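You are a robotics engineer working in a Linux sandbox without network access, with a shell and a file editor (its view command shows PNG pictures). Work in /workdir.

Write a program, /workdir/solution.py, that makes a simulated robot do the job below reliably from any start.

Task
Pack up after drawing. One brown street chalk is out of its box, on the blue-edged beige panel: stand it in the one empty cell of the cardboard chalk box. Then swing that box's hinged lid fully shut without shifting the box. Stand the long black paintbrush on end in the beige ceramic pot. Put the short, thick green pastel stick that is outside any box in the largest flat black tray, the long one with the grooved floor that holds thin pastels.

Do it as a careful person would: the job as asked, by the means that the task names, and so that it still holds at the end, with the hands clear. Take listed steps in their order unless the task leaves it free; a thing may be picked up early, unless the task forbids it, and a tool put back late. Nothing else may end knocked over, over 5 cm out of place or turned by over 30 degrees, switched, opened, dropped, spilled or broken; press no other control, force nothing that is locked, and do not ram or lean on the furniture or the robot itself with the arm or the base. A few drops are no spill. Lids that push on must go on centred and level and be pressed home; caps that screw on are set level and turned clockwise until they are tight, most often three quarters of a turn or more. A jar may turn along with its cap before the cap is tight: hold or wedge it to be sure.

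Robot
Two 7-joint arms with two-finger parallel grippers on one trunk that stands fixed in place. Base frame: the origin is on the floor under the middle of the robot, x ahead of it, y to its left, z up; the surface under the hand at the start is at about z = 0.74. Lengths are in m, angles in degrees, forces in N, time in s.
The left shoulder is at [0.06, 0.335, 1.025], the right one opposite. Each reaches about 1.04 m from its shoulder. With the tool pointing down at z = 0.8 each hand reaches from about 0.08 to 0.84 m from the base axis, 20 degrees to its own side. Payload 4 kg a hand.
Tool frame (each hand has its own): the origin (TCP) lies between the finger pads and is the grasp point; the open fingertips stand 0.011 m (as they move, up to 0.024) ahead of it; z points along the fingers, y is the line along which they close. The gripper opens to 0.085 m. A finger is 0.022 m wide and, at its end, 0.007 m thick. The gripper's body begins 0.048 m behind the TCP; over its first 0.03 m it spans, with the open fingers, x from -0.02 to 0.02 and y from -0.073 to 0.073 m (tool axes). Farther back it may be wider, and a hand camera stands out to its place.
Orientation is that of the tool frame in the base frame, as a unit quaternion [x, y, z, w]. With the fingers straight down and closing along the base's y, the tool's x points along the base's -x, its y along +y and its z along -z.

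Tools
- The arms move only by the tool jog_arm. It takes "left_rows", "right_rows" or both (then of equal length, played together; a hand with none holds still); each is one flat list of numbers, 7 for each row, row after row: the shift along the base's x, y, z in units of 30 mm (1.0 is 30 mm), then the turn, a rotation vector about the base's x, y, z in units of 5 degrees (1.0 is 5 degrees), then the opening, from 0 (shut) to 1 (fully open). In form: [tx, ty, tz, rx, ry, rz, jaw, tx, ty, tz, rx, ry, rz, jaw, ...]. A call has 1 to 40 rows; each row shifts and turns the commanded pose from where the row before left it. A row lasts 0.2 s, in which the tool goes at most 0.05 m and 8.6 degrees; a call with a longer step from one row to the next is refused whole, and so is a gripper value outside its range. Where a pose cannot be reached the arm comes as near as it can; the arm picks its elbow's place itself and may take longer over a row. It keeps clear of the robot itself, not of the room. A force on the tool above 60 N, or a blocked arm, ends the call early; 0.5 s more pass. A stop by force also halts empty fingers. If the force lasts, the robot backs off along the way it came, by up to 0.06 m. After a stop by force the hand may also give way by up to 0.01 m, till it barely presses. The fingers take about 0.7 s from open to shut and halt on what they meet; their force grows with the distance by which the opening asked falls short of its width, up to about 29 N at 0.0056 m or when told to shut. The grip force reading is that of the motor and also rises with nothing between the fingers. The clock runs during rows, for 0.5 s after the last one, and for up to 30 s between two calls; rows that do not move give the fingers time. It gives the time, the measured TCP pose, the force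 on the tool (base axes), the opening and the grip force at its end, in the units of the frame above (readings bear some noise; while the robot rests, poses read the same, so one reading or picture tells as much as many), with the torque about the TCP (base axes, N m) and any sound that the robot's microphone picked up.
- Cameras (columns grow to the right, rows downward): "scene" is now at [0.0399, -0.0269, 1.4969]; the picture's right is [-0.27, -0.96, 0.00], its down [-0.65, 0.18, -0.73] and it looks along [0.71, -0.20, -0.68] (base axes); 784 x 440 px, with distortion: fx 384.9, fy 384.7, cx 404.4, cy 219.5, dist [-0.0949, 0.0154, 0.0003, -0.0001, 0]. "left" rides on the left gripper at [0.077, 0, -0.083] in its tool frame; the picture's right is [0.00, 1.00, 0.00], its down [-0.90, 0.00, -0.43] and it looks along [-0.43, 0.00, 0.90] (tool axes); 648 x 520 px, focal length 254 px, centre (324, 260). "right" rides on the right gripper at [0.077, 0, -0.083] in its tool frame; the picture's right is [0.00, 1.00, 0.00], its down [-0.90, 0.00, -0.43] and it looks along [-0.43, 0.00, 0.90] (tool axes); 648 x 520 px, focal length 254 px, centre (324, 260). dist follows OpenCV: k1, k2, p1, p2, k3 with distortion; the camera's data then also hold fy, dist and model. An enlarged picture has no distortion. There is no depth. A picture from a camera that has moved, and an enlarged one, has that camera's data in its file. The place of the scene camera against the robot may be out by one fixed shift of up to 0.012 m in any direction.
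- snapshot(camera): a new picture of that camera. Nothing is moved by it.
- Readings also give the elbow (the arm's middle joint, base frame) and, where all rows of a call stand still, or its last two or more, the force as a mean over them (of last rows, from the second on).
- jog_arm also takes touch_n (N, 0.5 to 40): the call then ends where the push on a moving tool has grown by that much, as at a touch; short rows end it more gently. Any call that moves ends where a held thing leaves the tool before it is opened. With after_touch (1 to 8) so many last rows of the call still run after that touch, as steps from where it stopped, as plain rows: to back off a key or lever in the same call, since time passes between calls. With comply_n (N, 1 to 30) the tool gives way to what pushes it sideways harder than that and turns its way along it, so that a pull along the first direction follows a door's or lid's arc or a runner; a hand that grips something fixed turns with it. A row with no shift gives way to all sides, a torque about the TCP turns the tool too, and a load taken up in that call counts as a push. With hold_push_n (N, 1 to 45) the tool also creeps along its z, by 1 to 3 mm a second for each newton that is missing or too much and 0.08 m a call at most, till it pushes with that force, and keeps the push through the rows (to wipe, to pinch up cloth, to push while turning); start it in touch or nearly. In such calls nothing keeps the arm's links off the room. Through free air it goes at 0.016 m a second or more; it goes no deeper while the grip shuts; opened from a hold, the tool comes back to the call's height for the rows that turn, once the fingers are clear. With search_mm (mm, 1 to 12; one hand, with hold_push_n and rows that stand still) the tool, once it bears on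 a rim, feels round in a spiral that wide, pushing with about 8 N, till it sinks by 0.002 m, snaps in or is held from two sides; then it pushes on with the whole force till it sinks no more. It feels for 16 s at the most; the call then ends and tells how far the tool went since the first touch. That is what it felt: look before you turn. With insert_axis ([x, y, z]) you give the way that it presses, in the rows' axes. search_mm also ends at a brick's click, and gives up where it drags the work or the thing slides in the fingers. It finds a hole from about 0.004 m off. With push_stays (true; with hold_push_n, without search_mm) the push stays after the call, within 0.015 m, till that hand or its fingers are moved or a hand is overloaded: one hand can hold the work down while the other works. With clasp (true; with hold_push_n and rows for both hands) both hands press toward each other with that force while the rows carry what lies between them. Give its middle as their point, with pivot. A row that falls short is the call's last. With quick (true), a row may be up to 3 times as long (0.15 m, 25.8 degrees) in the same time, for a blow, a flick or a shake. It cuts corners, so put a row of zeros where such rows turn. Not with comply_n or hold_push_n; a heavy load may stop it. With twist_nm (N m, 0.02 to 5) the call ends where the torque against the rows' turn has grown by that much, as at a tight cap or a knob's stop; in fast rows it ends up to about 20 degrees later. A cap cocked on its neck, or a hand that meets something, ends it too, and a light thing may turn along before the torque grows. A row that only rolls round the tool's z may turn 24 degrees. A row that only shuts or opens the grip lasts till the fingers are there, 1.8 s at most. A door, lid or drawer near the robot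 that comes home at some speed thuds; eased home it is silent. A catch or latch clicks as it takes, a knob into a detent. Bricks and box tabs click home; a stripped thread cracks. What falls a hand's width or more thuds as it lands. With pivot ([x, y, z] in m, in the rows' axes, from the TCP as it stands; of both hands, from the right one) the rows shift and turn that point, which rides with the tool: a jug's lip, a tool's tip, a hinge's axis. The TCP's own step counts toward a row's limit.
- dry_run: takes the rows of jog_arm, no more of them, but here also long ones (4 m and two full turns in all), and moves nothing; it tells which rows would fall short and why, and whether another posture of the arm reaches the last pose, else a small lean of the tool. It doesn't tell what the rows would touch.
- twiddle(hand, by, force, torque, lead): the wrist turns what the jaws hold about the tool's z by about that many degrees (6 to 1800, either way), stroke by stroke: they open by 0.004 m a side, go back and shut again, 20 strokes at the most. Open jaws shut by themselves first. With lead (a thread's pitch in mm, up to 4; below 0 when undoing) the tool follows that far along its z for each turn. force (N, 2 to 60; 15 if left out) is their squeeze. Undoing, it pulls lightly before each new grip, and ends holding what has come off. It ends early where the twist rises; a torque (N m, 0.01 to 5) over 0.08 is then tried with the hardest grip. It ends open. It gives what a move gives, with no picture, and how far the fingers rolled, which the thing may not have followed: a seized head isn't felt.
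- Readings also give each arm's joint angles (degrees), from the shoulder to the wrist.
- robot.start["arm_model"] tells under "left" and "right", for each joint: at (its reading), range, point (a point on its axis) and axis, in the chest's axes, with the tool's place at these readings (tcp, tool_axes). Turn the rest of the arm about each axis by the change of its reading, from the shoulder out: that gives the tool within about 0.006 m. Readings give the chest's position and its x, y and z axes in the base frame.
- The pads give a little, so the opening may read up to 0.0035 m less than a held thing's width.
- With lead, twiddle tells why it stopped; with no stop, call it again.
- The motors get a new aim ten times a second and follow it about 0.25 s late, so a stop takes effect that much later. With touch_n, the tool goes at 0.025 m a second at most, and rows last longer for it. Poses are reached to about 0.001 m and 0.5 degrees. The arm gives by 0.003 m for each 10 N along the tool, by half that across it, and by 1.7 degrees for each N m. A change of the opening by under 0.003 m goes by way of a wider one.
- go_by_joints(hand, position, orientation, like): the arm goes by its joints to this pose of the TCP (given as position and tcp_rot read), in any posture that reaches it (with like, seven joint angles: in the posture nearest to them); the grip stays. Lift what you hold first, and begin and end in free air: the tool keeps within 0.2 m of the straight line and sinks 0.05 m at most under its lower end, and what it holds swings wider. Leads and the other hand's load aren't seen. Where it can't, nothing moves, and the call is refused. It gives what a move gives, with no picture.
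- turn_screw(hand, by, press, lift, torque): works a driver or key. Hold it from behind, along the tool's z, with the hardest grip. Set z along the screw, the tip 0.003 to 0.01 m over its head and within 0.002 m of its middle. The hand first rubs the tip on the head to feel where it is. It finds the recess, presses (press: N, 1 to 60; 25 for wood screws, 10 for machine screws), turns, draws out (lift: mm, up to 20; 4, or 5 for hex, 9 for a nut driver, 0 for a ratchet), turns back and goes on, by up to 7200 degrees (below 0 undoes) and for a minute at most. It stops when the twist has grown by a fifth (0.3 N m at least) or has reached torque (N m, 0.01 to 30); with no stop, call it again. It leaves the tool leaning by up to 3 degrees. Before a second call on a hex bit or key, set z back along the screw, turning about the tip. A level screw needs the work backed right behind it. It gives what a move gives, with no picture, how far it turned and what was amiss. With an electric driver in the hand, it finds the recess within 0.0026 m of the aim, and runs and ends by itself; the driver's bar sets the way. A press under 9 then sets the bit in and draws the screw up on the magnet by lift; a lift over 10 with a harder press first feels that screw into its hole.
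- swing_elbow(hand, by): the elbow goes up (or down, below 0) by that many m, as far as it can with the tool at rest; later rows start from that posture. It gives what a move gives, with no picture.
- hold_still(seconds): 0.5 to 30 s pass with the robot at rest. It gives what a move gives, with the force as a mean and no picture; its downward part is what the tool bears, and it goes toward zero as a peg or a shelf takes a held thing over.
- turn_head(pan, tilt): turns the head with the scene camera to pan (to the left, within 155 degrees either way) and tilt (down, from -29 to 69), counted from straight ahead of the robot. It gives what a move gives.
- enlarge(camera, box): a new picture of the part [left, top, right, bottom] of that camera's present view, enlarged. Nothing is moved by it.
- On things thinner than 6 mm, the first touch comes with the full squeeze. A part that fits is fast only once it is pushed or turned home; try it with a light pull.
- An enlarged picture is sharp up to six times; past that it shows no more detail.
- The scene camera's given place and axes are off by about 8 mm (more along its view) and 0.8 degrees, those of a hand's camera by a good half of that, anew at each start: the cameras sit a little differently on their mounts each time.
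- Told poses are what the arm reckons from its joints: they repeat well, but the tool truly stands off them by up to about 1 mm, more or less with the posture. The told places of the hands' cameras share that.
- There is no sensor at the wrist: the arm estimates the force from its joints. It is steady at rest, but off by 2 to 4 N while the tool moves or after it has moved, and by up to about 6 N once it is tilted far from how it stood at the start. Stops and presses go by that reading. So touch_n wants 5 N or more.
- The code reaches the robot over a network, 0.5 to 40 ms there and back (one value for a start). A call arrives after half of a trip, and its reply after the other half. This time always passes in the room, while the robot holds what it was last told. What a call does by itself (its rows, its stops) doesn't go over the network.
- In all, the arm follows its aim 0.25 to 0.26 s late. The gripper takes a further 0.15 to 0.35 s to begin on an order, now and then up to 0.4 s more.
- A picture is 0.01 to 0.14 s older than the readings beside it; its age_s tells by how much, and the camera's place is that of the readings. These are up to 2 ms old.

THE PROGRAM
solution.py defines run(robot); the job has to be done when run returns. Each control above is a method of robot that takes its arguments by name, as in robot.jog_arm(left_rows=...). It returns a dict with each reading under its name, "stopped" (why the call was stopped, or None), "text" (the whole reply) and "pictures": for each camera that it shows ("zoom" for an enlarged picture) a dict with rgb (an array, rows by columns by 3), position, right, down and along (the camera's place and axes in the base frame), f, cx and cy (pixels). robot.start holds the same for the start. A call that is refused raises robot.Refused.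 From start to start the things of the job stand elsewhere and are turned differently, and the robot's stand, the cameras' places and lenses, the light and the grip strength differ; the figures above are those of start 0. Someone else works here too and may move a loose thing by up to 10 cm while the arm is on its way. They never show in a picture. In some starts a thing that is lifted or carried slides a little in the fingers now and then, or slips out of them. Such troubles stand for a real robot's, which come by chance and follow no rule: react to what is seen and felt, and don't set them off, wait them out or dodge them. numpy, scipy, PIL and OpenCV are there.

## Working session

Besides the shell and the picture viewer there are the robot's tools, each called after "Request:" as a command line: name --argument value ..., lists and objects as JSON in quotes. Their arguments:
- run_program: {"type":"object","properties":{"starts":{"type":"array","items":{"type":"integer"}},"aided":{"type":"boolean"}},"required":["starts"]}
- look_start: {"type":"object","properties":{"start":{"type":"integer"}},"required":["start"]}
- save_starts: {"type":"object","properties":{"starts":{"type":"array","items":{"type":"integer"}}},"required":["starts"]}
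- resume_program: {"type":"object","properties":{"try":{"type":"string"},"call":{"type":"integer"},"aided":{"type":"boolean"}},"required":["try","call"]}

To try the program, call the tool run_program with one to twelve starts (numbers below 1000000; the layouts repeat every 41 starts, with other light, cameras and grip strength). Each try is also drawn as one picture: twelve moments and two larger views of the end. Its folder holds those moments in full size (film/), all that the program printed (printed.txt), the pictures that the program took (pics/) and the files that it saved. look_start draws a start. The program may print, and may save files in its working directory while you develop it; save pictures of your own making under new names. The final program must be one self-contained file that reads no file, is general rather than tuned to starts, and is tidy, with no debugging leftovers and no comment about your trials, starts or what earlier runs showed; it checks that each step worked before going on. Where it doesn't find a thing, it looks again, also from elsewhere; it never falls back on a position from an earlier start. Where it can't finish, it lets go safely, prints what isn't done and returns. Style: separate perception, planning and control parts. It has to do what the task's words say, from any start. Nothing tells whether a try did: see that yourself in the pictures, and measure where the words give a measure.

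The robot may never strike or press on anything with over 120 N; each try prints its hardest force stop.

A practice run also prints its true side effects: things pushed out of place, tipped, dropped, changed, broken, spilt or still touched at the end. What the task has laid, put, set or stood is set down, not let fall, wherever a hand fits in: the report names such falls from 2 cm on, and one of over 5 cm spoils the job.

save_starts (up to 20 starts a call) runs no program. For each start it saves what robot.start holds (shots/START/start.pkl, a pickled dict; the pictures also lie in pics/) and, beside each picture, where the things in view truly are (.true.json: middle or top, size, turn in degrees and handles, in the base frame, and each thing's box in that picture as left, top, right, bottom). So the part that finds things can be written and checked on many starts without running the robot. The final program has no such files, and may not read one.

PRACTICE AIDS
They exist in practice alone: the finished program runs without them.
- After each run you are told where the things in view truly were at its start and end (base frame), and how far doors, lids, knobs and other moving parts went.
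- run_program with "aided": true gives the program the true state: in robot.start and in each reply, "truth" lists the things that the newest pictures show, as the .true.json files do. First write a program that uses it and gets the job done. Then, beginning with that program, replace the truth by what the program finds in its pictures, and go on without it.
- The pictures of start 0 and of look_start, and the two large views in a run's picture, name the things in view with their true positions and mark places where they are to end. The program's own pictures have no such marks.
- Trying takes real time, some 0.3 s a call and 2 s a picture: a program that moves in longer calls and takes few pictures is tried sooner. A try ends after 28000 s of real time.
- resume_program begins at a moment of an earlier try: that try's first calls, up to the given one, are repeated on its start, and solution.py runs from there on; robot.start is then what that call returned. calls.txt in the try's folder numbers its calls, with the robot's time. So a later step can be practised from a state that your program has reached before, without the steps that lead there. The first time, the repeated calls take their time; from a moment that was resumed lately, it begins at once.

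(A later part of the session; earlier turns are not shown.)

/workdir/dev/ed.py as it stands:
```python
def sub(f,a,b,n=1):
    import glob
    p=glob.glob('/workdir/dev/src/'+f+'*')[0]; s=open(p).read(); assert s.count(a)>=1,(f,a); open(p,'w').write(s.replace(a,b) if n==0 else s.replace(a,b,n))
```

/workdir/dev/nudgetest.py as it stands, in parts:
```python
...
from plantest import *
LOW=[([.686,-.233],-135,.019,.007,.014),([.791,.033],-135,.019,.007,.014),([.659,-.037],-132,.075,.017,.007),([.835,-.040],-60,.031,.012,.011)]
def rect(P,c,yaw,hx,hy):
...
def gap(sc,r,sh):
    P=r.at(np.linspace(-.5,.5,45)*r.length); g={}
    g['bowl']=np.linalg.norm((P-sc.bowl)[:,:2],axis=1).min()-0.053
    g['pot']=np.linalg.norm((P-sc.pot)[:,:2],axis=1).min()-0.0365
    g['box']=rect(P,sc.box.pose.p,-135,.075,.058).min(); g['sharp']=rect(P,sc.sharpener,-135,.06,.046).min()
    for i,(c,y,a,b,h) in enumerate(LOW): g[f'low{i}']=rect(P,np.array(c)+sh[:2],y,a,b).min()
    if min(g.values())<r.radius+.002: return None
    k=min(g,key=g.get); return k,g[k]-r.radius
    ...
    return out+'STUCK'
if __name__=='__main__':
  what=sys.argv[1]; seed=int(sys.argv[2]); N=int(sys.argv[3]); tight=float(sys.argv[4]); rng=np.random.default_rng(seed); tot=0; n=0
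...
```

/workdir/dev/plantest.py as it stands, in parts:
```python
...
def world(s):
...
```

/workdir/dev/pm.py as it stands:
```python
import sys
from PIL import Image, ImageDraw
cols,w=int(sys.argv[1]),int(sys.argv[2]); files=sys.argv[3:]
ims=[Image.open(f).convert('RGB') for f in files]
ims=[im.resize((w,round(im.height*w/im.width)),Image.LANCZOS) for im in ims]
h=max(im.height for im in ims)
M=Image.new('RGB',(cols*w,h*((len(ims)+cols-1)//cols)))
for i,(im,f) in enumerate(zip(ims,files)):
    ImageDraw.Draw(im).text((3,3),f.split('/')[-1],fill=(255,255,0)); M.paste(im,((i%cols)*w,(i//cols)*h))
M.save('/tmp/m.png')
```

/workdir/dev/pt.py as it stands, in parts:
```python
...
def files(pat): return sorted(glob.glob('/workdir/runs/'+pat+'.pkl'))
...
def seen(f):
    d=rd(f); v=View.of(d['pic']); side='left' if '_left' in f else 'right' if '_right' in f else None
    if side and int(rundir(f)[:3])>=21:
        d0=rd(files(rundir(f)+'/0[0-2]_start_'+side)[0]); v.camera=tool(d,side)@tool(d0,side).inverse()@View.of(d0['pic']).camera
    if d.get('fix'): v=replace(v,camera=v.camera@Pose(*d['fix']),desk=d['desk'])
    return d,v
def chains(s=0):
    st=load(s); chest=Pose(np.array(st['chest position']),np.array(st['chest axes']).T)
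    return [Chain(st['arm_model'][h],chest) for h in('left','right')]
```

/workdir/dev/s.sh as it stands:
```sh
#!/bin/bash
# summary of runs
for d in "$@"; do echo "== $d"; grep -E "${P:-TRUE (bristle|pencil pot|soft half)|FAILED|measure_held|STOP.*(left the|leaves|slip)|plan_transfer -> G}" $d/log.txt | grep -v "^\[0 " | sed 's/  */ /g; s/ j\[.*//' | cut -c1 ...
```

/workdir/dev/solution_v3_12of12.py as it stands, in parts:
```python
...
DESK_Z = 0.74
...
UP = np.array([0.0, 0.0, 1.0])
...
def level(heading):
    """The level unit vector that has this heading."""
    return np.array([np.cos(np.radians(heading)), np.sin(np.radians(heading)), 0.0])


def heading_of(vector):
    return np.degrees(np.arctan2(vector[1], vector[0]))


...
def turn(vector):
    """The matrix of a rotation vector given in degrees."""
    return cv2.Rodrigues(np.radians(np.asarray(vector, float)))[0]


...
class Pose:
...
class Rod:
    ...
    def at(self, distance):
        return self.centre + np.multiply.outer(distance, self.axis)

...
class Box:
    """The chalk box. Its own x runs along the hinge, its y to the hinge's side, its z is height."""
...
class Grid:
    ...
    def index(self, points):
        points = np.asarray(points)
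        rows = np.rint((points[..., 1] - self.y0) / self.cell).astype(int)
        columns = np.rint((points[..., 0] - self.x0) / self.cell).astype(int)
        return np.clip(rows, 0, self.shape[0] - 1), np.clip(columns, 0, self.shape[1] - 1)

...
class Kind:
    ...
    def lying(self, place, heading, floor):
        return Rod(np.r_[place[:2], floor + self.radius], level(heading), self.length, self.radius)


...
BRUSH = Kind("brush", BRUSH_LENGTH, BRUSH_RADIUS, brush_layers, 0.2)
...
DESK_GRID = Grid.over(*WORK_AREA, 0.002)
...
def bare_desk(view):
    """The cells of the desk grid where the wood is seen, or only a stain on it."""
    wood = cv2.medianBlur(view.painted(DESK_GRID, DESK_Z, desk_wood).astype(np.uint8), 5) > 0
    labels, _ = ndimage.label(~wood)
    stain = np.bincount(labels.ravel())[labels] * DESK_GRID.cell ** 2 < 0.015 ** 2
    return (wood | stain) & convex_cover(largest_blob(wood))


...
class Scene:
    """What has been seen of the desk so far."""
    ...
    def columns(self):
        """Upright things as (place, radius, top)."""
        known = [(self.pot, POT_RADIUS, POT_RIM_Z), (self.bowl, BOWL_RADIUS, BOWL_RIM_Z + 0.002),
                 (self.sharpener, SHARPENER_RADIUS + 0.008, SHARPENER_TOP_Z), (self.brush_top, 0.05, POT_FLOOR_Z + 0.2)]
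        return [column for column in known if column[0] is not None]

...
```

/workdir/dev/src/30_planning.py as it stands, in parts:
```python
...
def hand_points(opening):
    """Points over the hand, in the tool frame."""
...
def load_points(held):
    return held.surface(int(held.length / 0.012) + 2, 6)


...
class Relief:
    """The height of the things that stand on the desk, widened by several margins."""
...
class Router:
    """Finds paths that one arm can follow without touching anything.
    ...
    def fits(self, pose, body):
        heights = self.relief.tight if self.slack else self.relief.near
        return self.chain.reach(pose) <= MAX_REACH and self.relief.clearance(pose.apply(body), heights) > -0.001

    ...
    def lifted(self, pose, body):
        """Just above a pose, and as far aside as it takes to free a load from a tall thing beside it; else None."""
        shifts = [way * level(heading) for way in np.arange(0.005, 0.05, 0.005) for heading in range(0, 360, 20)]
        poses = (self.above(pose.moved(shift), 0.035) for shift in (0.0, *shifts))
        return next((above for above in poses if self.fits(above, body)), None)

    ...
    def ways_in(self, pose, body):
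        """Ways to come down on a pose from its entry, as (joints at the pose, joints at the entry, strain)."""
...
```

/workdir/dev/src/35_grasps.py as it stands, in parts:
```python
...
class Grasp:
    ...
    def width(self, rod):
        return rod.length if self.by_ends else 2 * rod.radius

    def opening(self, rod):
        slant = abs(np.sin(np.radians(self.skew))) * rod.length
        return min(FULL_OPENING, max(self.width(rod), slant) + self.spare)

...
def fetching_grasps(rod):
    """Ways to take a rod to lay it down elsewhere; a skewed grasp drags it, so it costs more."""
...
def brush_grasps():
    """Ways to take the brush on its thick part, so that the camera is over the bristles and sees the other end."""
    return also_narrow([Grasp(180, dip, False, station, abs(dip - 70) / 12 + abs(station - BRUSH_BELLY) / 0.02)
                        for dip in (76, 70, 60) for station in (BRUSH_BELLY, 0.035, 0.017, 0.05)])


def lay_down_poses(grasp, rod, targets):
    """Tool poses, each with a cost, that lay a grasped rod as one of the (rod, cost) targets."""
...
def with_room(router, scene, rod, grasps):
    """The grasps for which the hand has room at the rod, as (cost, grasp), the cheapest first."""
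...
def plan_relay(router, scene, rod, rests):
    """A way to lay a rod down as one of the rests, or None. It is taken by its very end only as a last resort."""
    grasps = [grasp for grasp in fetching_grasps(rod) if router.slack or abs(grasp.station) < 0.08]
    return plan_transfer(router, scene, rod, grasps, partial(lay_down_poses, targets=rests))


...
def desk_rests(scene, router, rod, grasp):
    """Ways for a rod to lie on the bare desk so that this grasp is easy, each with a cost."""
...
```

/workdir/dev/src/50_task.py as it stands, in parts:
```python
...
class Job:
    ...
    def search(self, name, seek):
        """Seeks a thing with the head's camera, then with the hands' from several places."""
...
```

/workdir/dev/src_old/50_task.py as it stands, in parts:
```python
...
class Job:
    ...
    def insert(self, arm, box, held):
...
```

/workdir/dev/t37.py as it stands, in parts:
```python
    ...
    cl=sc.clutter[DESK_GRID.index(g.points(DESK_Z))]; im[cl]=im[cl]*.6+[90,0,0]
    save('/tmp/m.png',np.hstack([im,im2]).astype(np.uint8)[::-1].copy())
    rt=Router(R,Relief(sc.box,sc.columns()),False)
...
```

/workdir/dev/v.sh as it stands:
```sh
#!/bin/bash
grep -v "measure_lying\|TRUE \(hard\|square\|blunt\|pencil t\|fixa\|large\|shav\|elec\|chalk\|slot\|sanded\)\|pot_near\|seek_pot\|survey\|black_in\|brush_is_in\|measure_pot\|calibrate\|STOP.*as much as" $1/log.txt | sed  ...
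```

```bash
cd /workdir/runs; ../dev/v.sh 060_start418 | head -70; tail -1 060_start418/log.txt; ls 060_start418 | head -40 | tr '\n' ' '; cat ../dev/pt.py; cat ../dev/src/23_rods.py | sed -n 55,128p
```

```text
[257 c0 p0] TRUE street chalk [0.642, 0.179, 0.778] -84.0 90 
[257 c0 p0] TRUE empty cell of the chalk box [0.641, 0.178, 0.743] -135.0 
[257 c0 p0] TRUE bristle brush [0.756, -0.086, 0.746] -128.0 0 
[257 c0 p0] TRUE pencil pot [0.96, -0.222, 0.788] 17.0 0 
[257 c0 p0] TRUE soft half stick [0.532, 0.026, 0.747] -136.0 0 
[259 c8 p10] seek_rod -> Rod([ 0.7475 -0.0936 0.746 ] h-126.2 t0.0) cpu6
[276 c13 p10] TRUE sanding paddle [0.659, -0.037, 0.743] -132.0 0 
[276 c13 p10] TRUE water bowl [0.799, -0.155, 0.771] -135.0 0 
[276 c13 p10] TRUE eraser [0.873, -0.046, 0.746] -65.0 0 
[276 c13 p11] fit_camera_to_fingers -> (V, 0.879) 
[285 c19 p13] plan_transfer -> None 
[285 c19 p13] plan_transfer -> None 
[285 c19 p13] plan_transfer -> None 
[285 c19 p13] plan_rake -> Rake([ 0.7999 -0.0399 0.7673] h-36 d60 to144) 
[303 c24 p13] guarded False miss [ 0.1 -0.4 0.4] at [ 0.8 -0.0403 0.7677] w 0.0
[306 c25 p13] guarded False miss [-0.3 -0.1 0. ] at [ 0.7521 -0.0055 0.7677] w 0.0
[309 c27 p13] rake -> None 
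[316 c30 p13] TRUE bristle brush [0.721, -0.071, 0.745] -112.0 162 
[316 c33 p17] seek_rod -> Rod([ 0.7182 -0.0727 0.746 ] h-110.0 t0.0) cpu6
[316 c33 p17] plan_transfer -> None 
[316 c33 p17] plan_transfer -> Grasp(180,70,True,-0.075)
[334 c38 p18] look_at_rod -> Rod([ 0.7205 -0.0749 0.746 ] h-111.9 t0.0) 
[338 c41 p19] look_at_rod -> Rod([ 0.7205 -0.0749 0.746 ] h-111.9 t0.0) cpu4
[344 c42 p19] guarded False miss [-0.2 0.6 -0. ] at [ 0.7465 -0.0093 0.7663] w 0.0248
[345 c44 p20] straddle -> True 
[349 c46 p20] pick_up -> None 
[355 c48 p20] guarded False miss [ 0.3 0.1 -0.9] at [0.4695 0.0396 0.7734] w 0.0059
[357 c49 p20] guarded True miss [0.4 0.3 8.4] at [0.4696 0.0398 0.7667] w 0.0059
[357 c49 p20] lower -> None 
[360 c51 p20] set_down -> Rod([ 0.4599 -0.0304 0.7457] h-97.5 t0.0) 
[362 c53 p20] TRUE bristle brush [0.46, -0.027, 0.745] -97.0 162 
[362 c53 p21] look_at_rod -> Rod([ 0.4599 -0.0304 0.746 ] h-97.5 t0.0) cpu5
[362 c53 p21] plan_transfer -> Grasp(180,70,False,0.025)
[384 c59 p22] look_at_rod -> Rod([ 0.46 -0.0281 0.746 ] h-97.5 t0.0) 
[387 c62 p23] look_at_rod -> Rod([ 0.4612 -0.0258 0.746 ] h-98.1 t0.0) 
[390 c63 p23] guarded False miss [ 0.6 0.1 -0.4] at [ 0.4576 -0.0553 0.7659] w 0.0381
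[391 c65 p24] straddle -> True 
[396 c67 p24] pick_up -> None 
[410 c71 p24] TRUE bristle brush [0.974, -0.222, 0.966] 59.0 90 tool[-19. -0.6 30.5] dip24.9 w0.0124
[410 c71 p25] measure_held_brush -> Held([-0.0206 0.0001 0.03 ] pitch21.4 yaw-0.3) 
[410 c72 p25] TRUE bristle brush [0.974, -0.222, 0.965] 59.0 90 tool[-20. -0.6 30.9] dip24.9 w0.0124
[410 c72 p26] brush_at_pot -> True 
[416 c74 p26] guarded False miss [ 0.6 -0.2 -0.4] at [ 0.9683 -0.2221 0.894 ] w 0.0124
[419 c75 p26] guarded True miss [0.5 0.2 6.4] at [ 0.9682 -0.2217 0.8848] w 0.0124
[419 c75 p26] lower -> None 
[422 c77 p26] stand_brush -> None cpu40
[430 c80 p26] TRUE bristle brush [0.991, -0.218, 0.852] 10.0 98 
[430 c81 p28] END {'pot': array([ 0.966, -0.224, 0.835]), 'bowl': array([ 0.794, -0.156, 0.8 ]), 'sharpener': array([ 0.6012, -0.297 , 0.862
[430 c81 p28]  END {'pot': array([ 0.966, -0.224,  0.835]), 'bowl': array([ 0.794, -0.156,  0.8  ]), 'sharpener': array([ 0.6012, -0.297 ,  0.862 ]), 'tray_spot': None, 'brush_top': array([ 0.9896, -0.2192,  0.9044]), 'snags': ()}
00_start_scene.pkl 01_start_left.pkl 02_start_right.pkl 03_start_scene.pkl 04_survey_scene.pkl 05_seek_pot_scene.pkl 06_pot_near_sceneZ.pkl 07_seek_rod_scene.pkl 08_seek_rod_sceneZ.pkl 09_seek_rod_sceneZ.pkl 10_calibrate_right.pkl 11_pot_near_rightZ.pkl 12_pot_near_sceneZ.pkl 13_survey_scene.pkl 14_seek_rod_scene.pkl 15_seek_rod_sceneZ.pkl 16_seek_rod_sceneZ.pkl 17_look_at_rod_right.pkl 18_look_at_rod_right.pkl 19_straddle_right.pkl 20_look_at_rod_right.pkl 21_look_at_rod_right.pkl 22_look_at_rod_right.pkl 23_straddle_right.pkl 24_brush_at_pot_rightZ.pkl 25_pot_near_sceneZ.pkl 26_survey_scene.pkl 27_brush_is_in_pot_sceneZ.pkl calls.txt film film.png log.txt pics printed.txt solution.py import sys,glob,time; sys.path.insert(0,'/workdir/dev')
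import build as B; build=B; globals().update({k:v for k,v in vars(build).items() if not k.startswith('__')})
from pk import rd; from mont import mont,save
np.set_printoptions(suppress=True,precision=4,linewidth=200)
def tbox(d):
    e=d['T']['empty cell of the chalk box']; b=Box(Pose(np.zeros(3),turn(UP*e['yaw'])),d['T']['chalk box lid']['now'],(1,0))
    c=np.array(e['top']); nom=np.array([0.6412,0.1780,0])+np.round(d['sh']/0.0177)*0.01768*[1,1,0]
    if np.linalg.norm((c-nom)[:2])<0.0012: c=nom
    b.pose.p=(c-b.cell_point(0))*[1,1,0]; return b
def tool(d,side): return Pose(np.array(d['state'][side+'_position']),Rotation.from_quat(d['state'][side+'_tcp_rot']).as_matrix())
def dots(im,pix,col,k=1,r=1.2):
    for u,v in pix:
        if abs(u)<5000 and abs(v)<5000: cv2.circle(im,(int(round(((u+.5)*k-.5)*16)),int(round(((v+.5)*k-.5)*16))),int(r*16),col,-1,cv2.LINE_AA,4)
def big(v,k): return cv2.resize(v.rgb,None,fx=k,fy=k,interpolation=cv2.INTER_CUBIC)
def files(pat): return sorted(glob.glob('/workdir/runs/'+pat+'.pkl'))
from tab import truth
from mont import load
def shot(s,cam='scene'):
    st=load(s); T=truth(s); sh=np.array(T['chalk box lid']['pivot'])-[0.691,0.0865,0.816]; sh[2]=0
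    return dict(pic=st['pictures'][cam],T=T,now=T,sh=sh,state=st)
def trod(d,name):
    n,L,r={'chalk':('street chalk',CHALK_LENGTH,CHALK_RADIUS),'brush':('bristle brush',.22,.006),'stick':('soft half stick',.038,.007)}[name]
    t=d['T'][n]; c=np.array(t['centre']); c[2]=t['foot_top_z'][0]+r
    return Rod(c,level(t['yaw']),L,r)
def short(f): return f.split('runs/')[1][:-4].replace('start','s')
PD=DESK_GRID.points(DESK_Z)[::5,::5].reshape(-1,3)
def off_box(view,box,grid,z):
    pts=np.vstack([box.corners(0.004),box.corners(0.004)*[1,1,0]+UP*DESK_Z,box.lid_point(np.array([-.078,.078]),LID_LENGTH,box.lid_angle)])
    hull=cv2.convexHull(view.project(pts).astype(np.float32)); m=np.ones(view.rgb.shape[:2],np.uint8); cv2.fillConvexPoly(m,np.rint(hull).astype(np.int32),0)
    return view.sample(grid.points(z),m)>0
def err(r,t,per=180):
    if r is None: return 'NONE'
    e=(r.centre-t.centre)*1000; return f"{e@t.axis:5.1f} {e@np.cross(t.axis,UP):5.1f} {wrapped(heading_of(r.axis)-heading_of(t.axis),per):5.1f}"
def rundir(f): return f.split('runs/')[1].split('/')[0]
_dc={}
def prep(f):
    """view with desk colour and finger calibration from the run's other pictures"""
    d=rd(f); v=View.of(d['pic']); cam='left' if '_left' in f else 'right' if '_right' in f else 'scene'; k=(rundir(f),cam)
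    if k not in _dc:
        d0=rd(files(k[0]+f'/0[0-2]_start_{cam}')[0] if cam!='scene' else files(k[0]+'/04_sur*')[0]); v0=View.of(d0['pic']); fix=Pose(np.zeros(3),np.eye(3))
        if cam=='scene': desk=desk_colour(v0,PD)
        else:
            desk=desk_colour(v0,(Grid.over(.45,.75,-.15,.15,.01).points(.74)+d0['sh']*[1,1,0]).reshape(-1,3))
            w,share=fit_camera_to_fingers(v0,tool(d0,cam))
            if cam=='left':
                d1=rd(files(k[0]+'/10_rod*')[0]); v0=View.of(d1['pic']); w,share=fit_camera_to_fingers(v0,tool(d1,cam))
            fix=v0.camera.inverse()@w.camera; print(k,'share',round(share,2),(fix.p*1000).round(1))
        _dc[k]=desk,fix
    v.desk=_dc[k][0]; v.camera=v.camera@_dc[k][1]; return d,v
_fx={}
def reg(f):
    d,v=prep(f); k=rundir(f)
    if k not in _fx:
        d0,v0=prep(files(k+'/04_sur*')[0]); b=find_open_box(v0,Grid.around([0.65,0.13],0.2,0.002)); v2,b2,sh=fit_box(v0,b,SCENE_CAMERA_SPREAD)
        _fx[k]=v0.camera.inverse()@tbox(d0).pose@b2.pose.inverse()@v2.camera
    return d,replace(v,camera=v.camera@_fx[k])
def seen(f):
    d=rd(f); v=View.of(d['pic']); side='left' if '_left' in f else 'right' if '_right' in f else None
    if side and int(rundir(f)[:3])>=21:
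        d0=rd(files(rundir(f)+'/0[0-2]_start_'+side)[0]); v.camera=tool(d,side)@tool(d0,side).inverse()@View.of(d0['pic']).camera
    if d.get('fix'): v=replace(v,camera=v.camera@Pose(*d['fix']),desk=d['desk'])
    return d,v
def chains(s=0):
    st=load(s); chest=Pose(np.array(st['chest position']),np.array(st['chest axes']).T)
    return [Chain(st['arm_model'][h],chest) for h in('left','right')]


def stick_layers(view, grid, floor):
    """Where the stick's outline at its top overlaps that at its foot, there is its footprint."""
    green = np.logical_and(*(view.painted(grid, floor + share * STICK_RADIUS, pastel_green) for share in (0.2, 1.8)))
    return patch_layers(green, ~green, STICK_LENGTH, 2 * STICK_RADIUS, 0.001)


def brush_layers(view, grid, floor):
    """The handle is a thin dark line on plain ground, with tan bristles a little beyond its thick end."""
    colours = view.flat(grid, floor + BRUSH_RADIUS - 0.001)
    light, red, blue = view.tones(colours)
    ground = view.tones(cv2.morphologyEx(colours, cv2.MORPH_CLOSE, grid.disc(0.011)))
    tan = np.clip((red - blue) / 0.6, 0, 1)
    dark = np.clip((ground[0] - light) / 0.5, 0, 1) * plain_ground(*ground) * (1 - tan)
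    thin_end = [(1.0, -0.108, -0.03, 0, 0.002), (-1.0, -0.108, -0.03, 0.009, 0.015), (-0.3, -0.125, -0.11, 0, 0.002)]
    thick_part = [(1.0, -0.03, 0.05, 0, 0.004), (-1.0, -0.03, 0.05, 0.012, 0.018)]
    bristles = [(1.0, 0.081, 0.106, 0, 0.002), (-0.4, 0.081, 0.106, 0.006, 0.01), (-0.6, 0.055, 0.079, 0, 0.002)]
    return [(dark, thin_end), (dark, thick_part), (tan, bristles)]


@dataclass
class Kind:
    """A kind of rod, and how it looks when it lies flat."""
    name: str
    length: float
    radius: float
    layers: object
    least_score: float

    @property
    def heading_step(self):
        return min(np.degrees(0.012 / self.length), 10)

    def lying(self, place, heading, floor):
        return Rod(np.r_[place[:2], floor + self.radius], level(heading), self.length, self.radius)


CHALK = Kind("chalk", CHALK_LENGTH, CHALK_RADIUS, chalk_layers, 0.4)
BRUSH = Kind("brush", BRUSH_LENGTH, BRUSH_RADIUS, brush_layers, 0.2)
STICK = Kind("stick", STICK_LENGTH, STICK_RADIUS, stick_layers, 0.4)


def lying_candidates(view, kind, grid, floor, allowed=True):
    """Rough guesses at a rod of this kind that lies on allowed cells of the grid, the likeliest first."""
    score, headings = match_stencil(kind.layers(view, grid, floor)[:2], grid, np.arange(0, 180, kind.heading_step))
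    return [kind.lying(grid.point(column, row, floor), headings[row, column], floor)
            for row, column in itertools.islice(peaks(score * allowed, grid, kind.length / 2, kind.least_score / 2), 4)]


def measure_lying(view, kind, guess, within=np.inf):
    """The rod near a rough guess, or None if the picture shows no such thing there."""
    floor = guess.foot_z
    grid = Grid.around(guess.centre, 0.8 * kind.length + 0.02, 0.0004 + kind.length / 300)
    headings = heading_of(guess.axis) + np.linspace(-1, 1, 11) * kind.heading_step
    if kind is BRUSH:
        headings = np.r_[headings, headings + 180]
    score, headings = match_stencil(kind.layers(view, grid, floor), grid, headings)
    near = np.linalg.norm(grid.points(guess.centre[2]) - guess.centre, axis=-1) < within
    for row, column in peaks(score * near, grid, kind.length, kind.least_score):
        return kind.lying(grid.point(column, row, floor), headings[row, column], floor)
    return None


def brush_end_shows(view, brush):
    """Whether the handle or the bristles are seen where they should be; the hand may hide the rest."""
    ends = (replace(BRUSH, layers=lambda *place, end=end: [brush_layers(*place)[end]], least_score=0.35)
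            for end in (0, -1))
    return any(measure_lying(view, end, brush, 0.012) for end in ends)


def measure_held_brush(view, tool, held):
    """The brush in the tool's frame, turned between the pads as its tapered end shows; None if that isn't seen.
```

```bash
cd /workdir/dev; cat > t418.py <<'EOF'
import sys; sys.path.insert(0,'/workdir/dev')
from nudgetest import *
d,v=seen(files('060_start418/04_sur*')[0])
L,R=chains(8)
sc=Scene(clutter=~bare_desk(v),box=Box(Pose(np.array([0.6505,0.1275,0]),turn(UP*-135)),0,(1,0)),pot=np.array([0.966,-0.224,0.835]),bowl=np.array([0.794,-0.156,0.8]),sharpener=np.array([0.6012,-0.297,0.862]))
rod=BRUSH.lying([0.7475,-0.0936],-126.2,DESK_Z)
if __name__=='__main__':
  for ch in (R,L):
   for slack in (False,True):
    rt=Router(ch,Relief(sc.box,sc.columns()),slack)
    rests=desk_rests(sc,Router(R,rt.relief),rod,min(brush_grasps(),key=lambda g:g.cost))
    opts=with_room(rt,sc,rod,fetching_grasps(rod))
    print(ch is R,slack,len(rests),len(opts))
    for c,g in opts[:14]:
        pose,hand,held=g.pose(rod),hand_points(g.width(rod)),g.held(rod); loaded=np.vstack([hand,load_points(held)])
        ends=[goal for goal,e in lay_down_poses(g,rod,rests) if rt.fits(goal,loaded)]
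        lf=rt.lifted(pose,loaded)
        print(f'{c:.2f}',g.skew,g.dip,g.camera_up,round(g.station,3),g.spare,len(ends),None if lf is None else (lf.p-pose.p).round(3),len(list(rt.ways_in(pose,hand_points(g.opening(rod))))))
  im=np.zeros(DESK_GRID.shape+(3,),np.uint8); im[sc.clutter]=120
  r,c=DESK_GRID.index(rod.at(np.linspace(-.11,.11,100))); im[r,c]=(255,0,0)
  r0,c0=DESK_GRID.index(np.array([0.5,-0.3,0])); r1,c1=DESK_GRID.index(np.array([1.0,0.2,0]))
  flat=v.flat(DESK_GRID,DESK_Z)
  print(flat.dtype,flat.max())
  out=np.hstack([im[r0:r1,c0:c1],np.clip(flat[r0:r1,c0:c1]*(255 if flat.max()<2 else 1),0,255).astype(np.uint8)])
  cv2.imwrite('/tmp/m.png',cv2.resize(out[::-1,:,::-1],None,fx=2.5,fy=2.5,interpolation=cv2.INTER_NEAREST))
EOF
python3 t418.py
```

```text
True False 126 4
6.74 180 70 True -0.1 0.013 223 [-0.019  0.002  0.035] 4
6.74 180 70 False -0.1 0.013 223 [-0.019  0.002  0.035] 4
6.77 180 70 True -0.1 0.026 223 [-0.019  0.002  0.035] 4
6.77 180 70 False -0.1 0.026 223 [-0.019  0.002  0.035] 4
True True 126 8
5.63 180 60 True -0.1 0.026 229 [-0.003  0.015  0.035] 4
5.72 180 70 True -0.09 0.013 231 [-0.014  0.     0.035] 4
5.72 180 70 False -0.09 0.013 231 [-0.014  0.     0.035] 4
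5.74 180 60 True -0.1 0.013 229 [-0.003  0.015  0.035] 4
6.74 180 70 True -0.1 0.013 227 [-0.014  0.     0.035] 4
6.74 180 70 False -0.1 0.013 227 [-0.014  0.     0.035] 4
6.77 180 70 True -0.1 0.026 227 [-0.014  0.     0.035] 4
6.77 180 70 False -0.1 0.026 227 [-0.014  0.     0.035] 4
False False 126 0
False True 126 0
float32 234.43188
```

View /tmp/m.png

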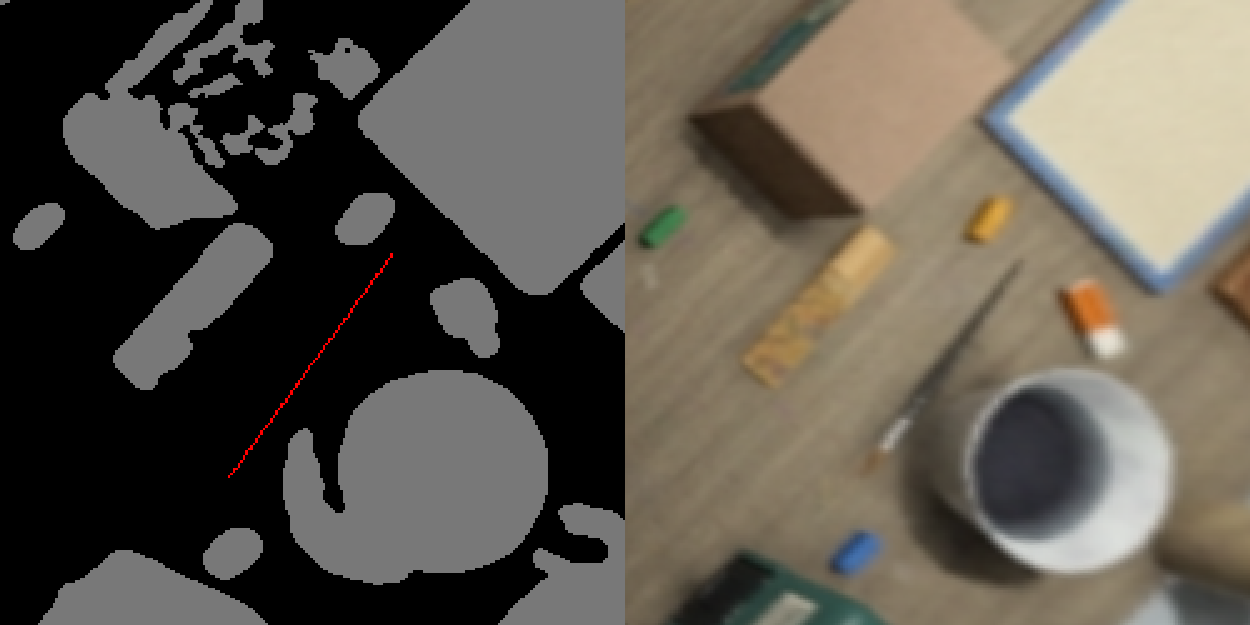

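```bash
cd /workdir/runs; grep -l "no longer where" */printed.txt | tr '\n' ' '; echo; for d in 0*/; do if [ -f $d/log.txt ]; then python3 - "$d" <<'EOF'
import sys,re
d=sys.argv[1]; last=None; prev=''
out=[]
held=False
for l in open(d+'log.txt'):
    if 'pick_up' in l or 'rake ->' in l: 
        if 'brush' in prev: break
    m=re.search(r'TRUE bristle brush \[([^\]]*)\] (\S+)',l)
    if m:
        p=[float(x) for x in m.group(1).split(',')]
        if p[2]>0.75: break
        if last and abs(p[0]-last[0])+abs(p[1]-last[1])>0.015: out.append((last,p[:2]+[float(m.group(2))])); break
        last=p[:2]+[float(m.group(2))]; prev='brush'
        continue
    if 'stand_chalk' in l or 'chalk' in l: prev=''
if out: print(d,out)
EOF
fi; done; ls 059_start410/pics/*.json | head -3; cat 059_start410/pics/006_scene.json
```

```text
021_start10/printed.txt 022_start10/printed.txt 026_start18/printed.txt 026_start19/printed.txt 026_start23/printed.txt 027_start27/printed.txt 027_start5/printed.txt 029_start49/printed.txt 030_start31/printed.txt 030_start32/printed.txt 031_start37/printed.txt 039_start201/printed.txt 039_start202/printed.txt 039_start206/printed.txt 042_start215/printed.txt 044_start226/printed.txt 044_start229/printed.txt 044_start235/printed.txt 045_start303/printed.txt 046_start317/printed.txt 050_start325/printed.txt 050_start326/printed.txt 050_start328/printed.txt 050_start334/printed.txt 051_start358/printed.txt 051_start367/printed.txt 059_start410/printed.txt 059_start413/printed.txt 059_start418/printed.txt 059_start419/printed.txt 
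016_start12/ [([0.702, -0.095, 38.0], [0.516, -0.092, 44.0])]
018_start15/ [([0.682, -0.125, 41.0], [0.518, -0.092, 43.0])]
018_start2/ [([0.718, -0.09, -133.0], [0.465, -0.029, -158.0])]
023_start10/ [([0.755, -0.09, -123.0], [0.459, 0.03, -124.0])]
026_start18/ [([0.555, -0.128, 138.0], [0.517, -0.066, 135.0])]
026_start19/ [([0.508, -0.028, 30.0], [0.523, -0.092, 23.0])]
026_start23/ [([0.679, -0.17, -132.0], [0.709, -0.212, -124.0])]
027_start25/ [([0.679, -0.099, -132.0], [0.639, -0.135, -132.0])]
027_start27/ [([0.679, -0.099, -132.0], [0.708, -0.153, -124.0])]
027_start28/ [([0.689, -0.153, -136.0], [0.55, -0.088, -93.0])]
027_start5/ [([0.679, -0.099, -132.0], [0.635, -0.138, -132.0])]
029_start0/ [([0.677, -0.121, -127.0], [0.462, -0.028, -158.0])]
029_start28/ [([0.689, -0.153, -136.0], [0.521, -0.057, -105.0])]
029_start42/ [([0.679, -0.099, -132.0], [0.519, -0.026, -85.0])]
029_start49/ [([0.679, -0.099, -132.0], [0.62, -0.177, -131.0])]
029_start53/ [([0.702, -0.095, 38.0], [0.493, -0.092, 149.0])]
029_start56/ [([0.682, -0.125, 41.0], [0.554, -0.123, 143.0])]
034_start37/ [([0.736, -0.129, -125.0], [0.715, -0.112, -132.0])]
039_start201/ [([0.679, -0.099, -132.0], [0.62, -0.136, -134.0])]
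039_start202/ [([0.679, -0.099, -132.0], [0.717, -0.146, -123.0])]
039_start205/ [([0.677, -0.121, -127.0], [0.491, 0.062, -107.0])]
039_start206/ [([0.679, -0.099, -132.0], [0.641, -0.155, -131.0])]
039_start207/ [([0.718, -0.09, -133.0], [0.464, -0.029, -158.0])]
040_start202/ [([0.717, -0.146, -123.0], [0.711, -0.135, -155.0])]
041_start37/ [([0.735, -0.128, -126.0], [0.717, -0.115, -129.0])]
042_start214/ [([0.679, -0.099, -132.0], [0.488, -0.026, -84.0])]
042_start215/ [([0.679, -0.099, -132.0], [0.632, -0.142, -132.0])]
042_start217/ [([0.702, -0.095, 38.0], [0.494, -0.094, 149.0])]
042_start220/ [([0.682, -0.125, 41.0], [0.551, -0.121, 144.0])]
044_start226/ [([0.491, -0.089, 114.0], [0.581, -0.088, 94.0])]
044_start229/ [([0.543, -0.097, 136.0], [0.484, -0.041, 136.0])]
044_start232/ [([0.679, -0.099, -132.0], [0.463, -0.025, -112.0])]
044_start235/ [([0.679, -0.099, -132.0], [0.756, -0.064, -129.0])]
060_start418/ [([0.756, -0.086, -128.0], [0.721, -0.071, -112.0])]
059_start410/pics/000_left.json
059_start410/pics/000_right.json
059_start410/pics/000_scene.json
{"position": [0.0402, -0.0061, 1.4918], "right": [-0.0631, -0.998, 0.0], "down": [-0.7139, 0.0451, -0.6988], "along": [0.6974, -0.0441, -0.7154], "f": 411.8, "cx": 404.4, "cy": 219.5, "fy": 411.6, "dist": [-0.0949, 0.0154, 0.0003, -0.0001, 0], "model": "radial", "age_s": 0.036}
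```

```bash
cd /workdir/dev; cat > cats.py <<'EOF'
import sys; sys.path.insert(0,'/workdir/dev')
from nudgetest import *
def samples(seed,N,what='brush'):
    rng=np.random.default_rng(seed); n=0
    while n<N:
        s=int(rng.integers(41)); L,R,sc,rods,st=world(s); r=rods[what]; sh=sc.bowl-[0.799,-0.156,0.8]; sc.box.lid_angle=0
        for _ in range(30):
            q=replace(r,centre=r.centre+rng.uniform(0.05,0.1)*level(rng.uniform(0,360)),axis=level(heading_of(r.axis)+rng.uniform(-10,10)))
            g=gap(sc,q,sh)
            if g is not None:
                n+=1; yield s,L,R,sc,q,sh,g; break
def first(rt,sc,q,grasps):
    for c,g in with_room(rt,sc,q,grasps)[:25]:
        if next(rt.ways_in(g.pose(q),hand_points(g.opening(q))),None): return f"({g.skew},{g.dip},{g.station:.3f},c{c:.1f})"
if __name__=='__main__':
  for s,L,R,sc,q,sh,g in samples(int(sys.argv[1]),int(sys.argv[2])):
    rl=Relief(sc.box,sc.columns()); F=fetching_grasps(q)
    o=None
    for name,slack,gr in (('direct',0,brush_grasps()),('relay',0,[x for x in F if abs(x.station)<0.08]),('END',0,F),('SLACK',1,F)):
        o=first(Router(R,rl,slack),sc,q,gr)
        if o: break
    print(s,(q.centre-sh)[:2].round(3),round(heading_of(q.axis)),g[0],round(g[1]*1000),name if o else 'RAKE',o,flush=True)
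EOF
export OMP_NUM_THREADS=1 OPENBLAS_NUM_THREADS=1; (timeout 550 python3 cats.py 1 150 > /tmp/c1.txt 2>&1 &  timeout 550 python3 cats.py 2 150 > /tmp/c2.txt 2>&1; wait); cat /tmp/c1.txt /tmp/c2.txt | sed 's/\[.*\]//' | awk '{print $5}' | sort | uniq -c; cat /tmp/c1.txt /tmp/c2.txt | grep -E "END|SLACK|RAKE" | sort -k2,3 | cut -c1-100
```

```text
     30 END
      1 RAKE
      6 SLACK
    126 direct
    137 relay
20 [ 0.714 -0.146] -124 low0 9 SLACK (0,80,0.060,c5.4)
13 [ 0.725 -0.129] -127 bowl 16 END (0,80,0.090,c5.1)
32 [ 0.725 -0.079] -126 low1 3 END (180,70,-0.100,c3.5)
15 [ 0.726 -0.096] 50 low3 9 END (180,80,-0.100,c4.6)
26 [ 0.727 -0.14 ] -126 low0 7 END (0,70,0.090,c6.5)
27 [ 0.727 -0.127] -124 low0 12 END (0,80,0.090,c5.3)
3 [ 0.727 -0.075] -129 low1 7 END (180,80,0.100,c4.6)
3 [ 0.727 -0.083] -129 low1 12 END (180,80,0.090,c4.3)
37 [ 0.728 -0.139] -124 low0 2 SLACK (0,80,0.090,c6.4)
0 [ 0.729 -0.101] -117 low1 12 END (180,70,-0.100,c4.7)
0 [ 0.729 -0.115] -119 low0 10 SLACK (0,90,0.090,c5.5)
0 [ 0.73  -0.105] -121 low3 17 SLACK (0,90,0.100,c4.9)
36 [ 0.73 -0.12] -127 low3 12 END (0,80,0.100,c4.9)
25 [ 0.731 -0.112] -131 low3 4 END (0,90,0.090,c4.5)
40 [ 0.731 -0.076] -128 low1 10 END (180,70,-0.100,c4.3)
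14 [ 0.733 -0.105] -124 low3 9 END (180,80,-0.100,c5.4)
38 [ 0.733 -0.117] -131 low3 5 END (0,80,0.100,c4.6)
14 [ 0.734 -0.125] -130 low3 8 END (0,80,0.100,c5.4)
17 [ 0.734 -0.071] -127 low1 5 END (180,70,-0.090,c3.4)
3 [ 0.734 -0.127] -124 low0 8 END (0,80,0.100,c6.4)
38 [ 0.734 -0.111] -128 low3 3 END (0,90,0.090,c5.3)
0 [ 0.735 -0.072] -133 low3 12 END (180,80,0.100,c4.6)
25 [ 0.735 -0.108] -126 low3 4 SLACK (0,90,0.100,c4.9)
3 [ 0.735 -0.118] -132 low3 3 END (0,80,0.100,c4.6)
16 [ 0.736 -0.096] -129 low3 2 END (0,90,0.100,c5.5)
23 [ 0.736 -0.086] -127 low3 13 END (180,70,-0.100,c4.8)
27 [ 0.737 -0.077] -123 low1 3 END (180,70,-0.100,c3.1)
8 [ 0.737 -0.128] -126 bowl 7 END (0,80,0.100,c6.4)
5 [ 0.738 -0.118] -127 low3 3 END (0,80,0.100,c5.5)
9 [ 0.738 -0.081] -124 low1 10 END (180,60,-0.090,c4.3)
1 [ 0.739 -0.081] -130 low3 8 END (180,60,-0.100,c5.2)
30 [ 0.739 -0.093] -129 low3 2 SLACK (180,80,0.090,c4.3)
7 [ 0.739 -0.086] -127 low3 10 END (180,60,-0.100,c5.0)
3 [ 0.743 -0.095] -125 low3 4 RAKE None
14 [ 0.746 -0.072] -129 low3 9 END (180,70,-0.090,c4.4)
8 [ 0.75  -0.086] -124 low3 7 END (180,70,-0.090,c4.9)
0 [ 0.754 -0.088] -120 low3 7 END (180,60,-0.090,c4.3)
```

```bash
cd /workdir/dev; sed -i 's/(\[.835,-.040\],-60,/([.873,-.046],-65,/; s/(\[.791,.033\],-135/([.791,.033],-125/' nudgetest.py; cp -r src src_v5; cat ed.py; python3 - <<'EOF'
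from ed import sub
sub('35','''def plan_relay(router, scene, rod, rests):''','''def plan_relay(router, scene, rod, rests):''')
EOF
cd ../runs; for r in 059_start410 059_start413 059_start419 050_start325 050_start326 050_start328 050_start334 051_start358 045_start303; do echo $r $(wc -l < $r/calls.txt) $(ls $r/pics | grep png | sed -n '26,60p' | tr '\n' ' ' | sed 's/.png//g'); done
```

```text
def sub(f,a,b,n=1):
    import glob
    p=glob.glob('/workdir/dev/src/'+f+'*')[0]; s=open(p).read(); assert s.count(a)>=1,(f,a); open(p,'w').write(s.replace(a,b) if n==0 else s.replace(a,b,n))
059_start410 214 100_scene 101_zoom 114_scene 115_zoom 116_scene 117_zoom 118_scene 119_zoom 120_zoom 125_right 130_zoom 131_zoom 138_right 141_right 145_scene 146_zoom 147_scene 148_zoom 149_scene 150_zoom 151_zoom 157_zoom 158_zoom 171_scene 172_scene 173_zoom 174_zoom 184_scene 185_scene 186_zoom 187_zoom 193_right 196_right 199_right 206_zoom
059_start413 230 086_zoom 107_scene 108_zoom 121_scene 122_zoom 123_scene 124_zoom 125_scene 126_zoom 127_zoom 132_right 137_zoom 138_zoom 145_right 148_right 152_scene 153_zoom 154_scene 155_zoom 156_scene 157_zoom 158_zoom 164_zoom 165_zoom 178_scene 179_scene 180_zoom 181_zoom 186_right 190_right 193_right 203_right 210_right 213_right 216_right
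059_start419 182 106_scene 107_zoom 108_scene 109_zoom 110_scene 111_zoom 112_zoom 117_right 123_zoom 124_zoom 131_right 134_right 138_scene 139_zoom 140_scene 141_zoom 142_scene 143_zoom 144_zoom 150_zoom 151_zoom 158_right 161_right 164_right 171_zoom 172_zoom 181_scene 182_zoom 183_scene 184_zoom 185_scene 186_zoom 187_zoom 188_zoom 189_zoom
050_start325 210 101_zoom 114_scene 115_zoom 116_scene 117_zoom 118_scene 119_zoom 120_zoom 125_right 130_zoom 131_zoom 139_right 142_right 146_scene 147_zoom 148_scene 149_zoom 150_scene 151_zoom 152_zoom 158_zoom 159_zoom 165_right 168_right 172_right 182_right 189_right 192_right 195_right 202_zoom 203_zoom 212_scene 213_zoom 214_scene 215_zoom
050_start326 203 102_zoom 115_scene 116_zoom 117_scene 118_zoom 119_scene 120_zoom 121_zoom 126_right 131_zoom 132_zoom 140_right 143_right 147_scene 148_zoom 149_scene 150_zoom 151_scene 152_zoom 153_zoom 159_zoom 160_zoom 172_scene 173_scene 174_zoom 175_zoom 181_right 184_right 187_right 194_zoom 195_zoom 204_scene 205_zoom 206_scene 207_zoom
050_start328 246 102_zoom 115_scene 116_zoom 117_scene 118_zoom 119_scene 120_zoom 121_zoom 126_right 132_zoom 133_zoom 139_right 143_right 146_right 156_right 164_right 167_right 171_scene 172_zoom 173_scene 174_zoom 175_scene 176_zoom 177_zoom 182_zoom 183_zoom 190_right 193_right 197_right 205_scene 206_zoom 207_scene 208_zoom 209_scene 210_zoom
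050_start334 206 109_scene 110_zoom 111_scene 112_zoom 113_scene 114_zoom 115_zoom 120_right 125_zoom 126_zoom 134_right 137_right 141_scene 142_zoom 143_scene 144_zoom 145_scene 146_zoom 147_zoom 153_zoom 154_zoom 160_right 164_right 167_right 177_right 184_right 187_right 190_right 197_zoom 198_zoom 207_scene 208_zoom 209_scene 210_zoom 211_scene
051_start358 211 102_zoom 116_scene 117_zoom 118_scene 119_zoom 120_scene 121_zoom 122_zoom 127_right 132_zoom 133_zoom 141_right 144_right 148_scene 149_zoom 150_scene 151_zoom 152_scene 153_zoom 154_zoom 160_zoom 161_zoom 167_right 171_right 174_right 184_right 191_right 194_right 197_right 204_zoom 205_zoom 214_scene 215_zoom 216_scene 217_zoom
045_start303 212 102_scene 103_zoom 116_scene 117_zoom 118_scene 119_zoom 120_scene 121_zoom 122_zoom 127_right 132_zoom 133_zoom 141_right 144_right 148_scene 149_zoom 150_scene 151_zoom 152_scene 153_zoom 154_zoom 159_zoom 160_zoom 167_right 170_right 174_right 184_right 191_right 194_right 197_right 204_zoom 205_zoom 214_scene 215_zoom 216_scene
```

```bash
cd /workdir/dev; diff -r src src_v5 && echo same; grep -n "LOW=" nudgetest.py; cp solution_v5.py /workdir/solution.py; cd ../runs; python3 ../dev/pm.py 3 430 059_start410/pics/150_zoom.png 059_start410/pics/173_zoom.png 059_start410/pics/186_zoom.png 059_start413/pics/157_zoom.png 059_start413/pics/180_zoom.png 059_start413/pics/193_right.png 050_start326/pics/152_zoom.png 050_start326/pics/174_zoom.png 059_start419/pics/143_zoom.png
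```

```text
same
3:LOW=[([.686,-.233],-135,.019,.007,.014),([.791,.033],-125,.019,.007,.014),([.659,-.037],-132,.075,.017,.007),([.873,-.046],-65,.031,.012,.011)]
```

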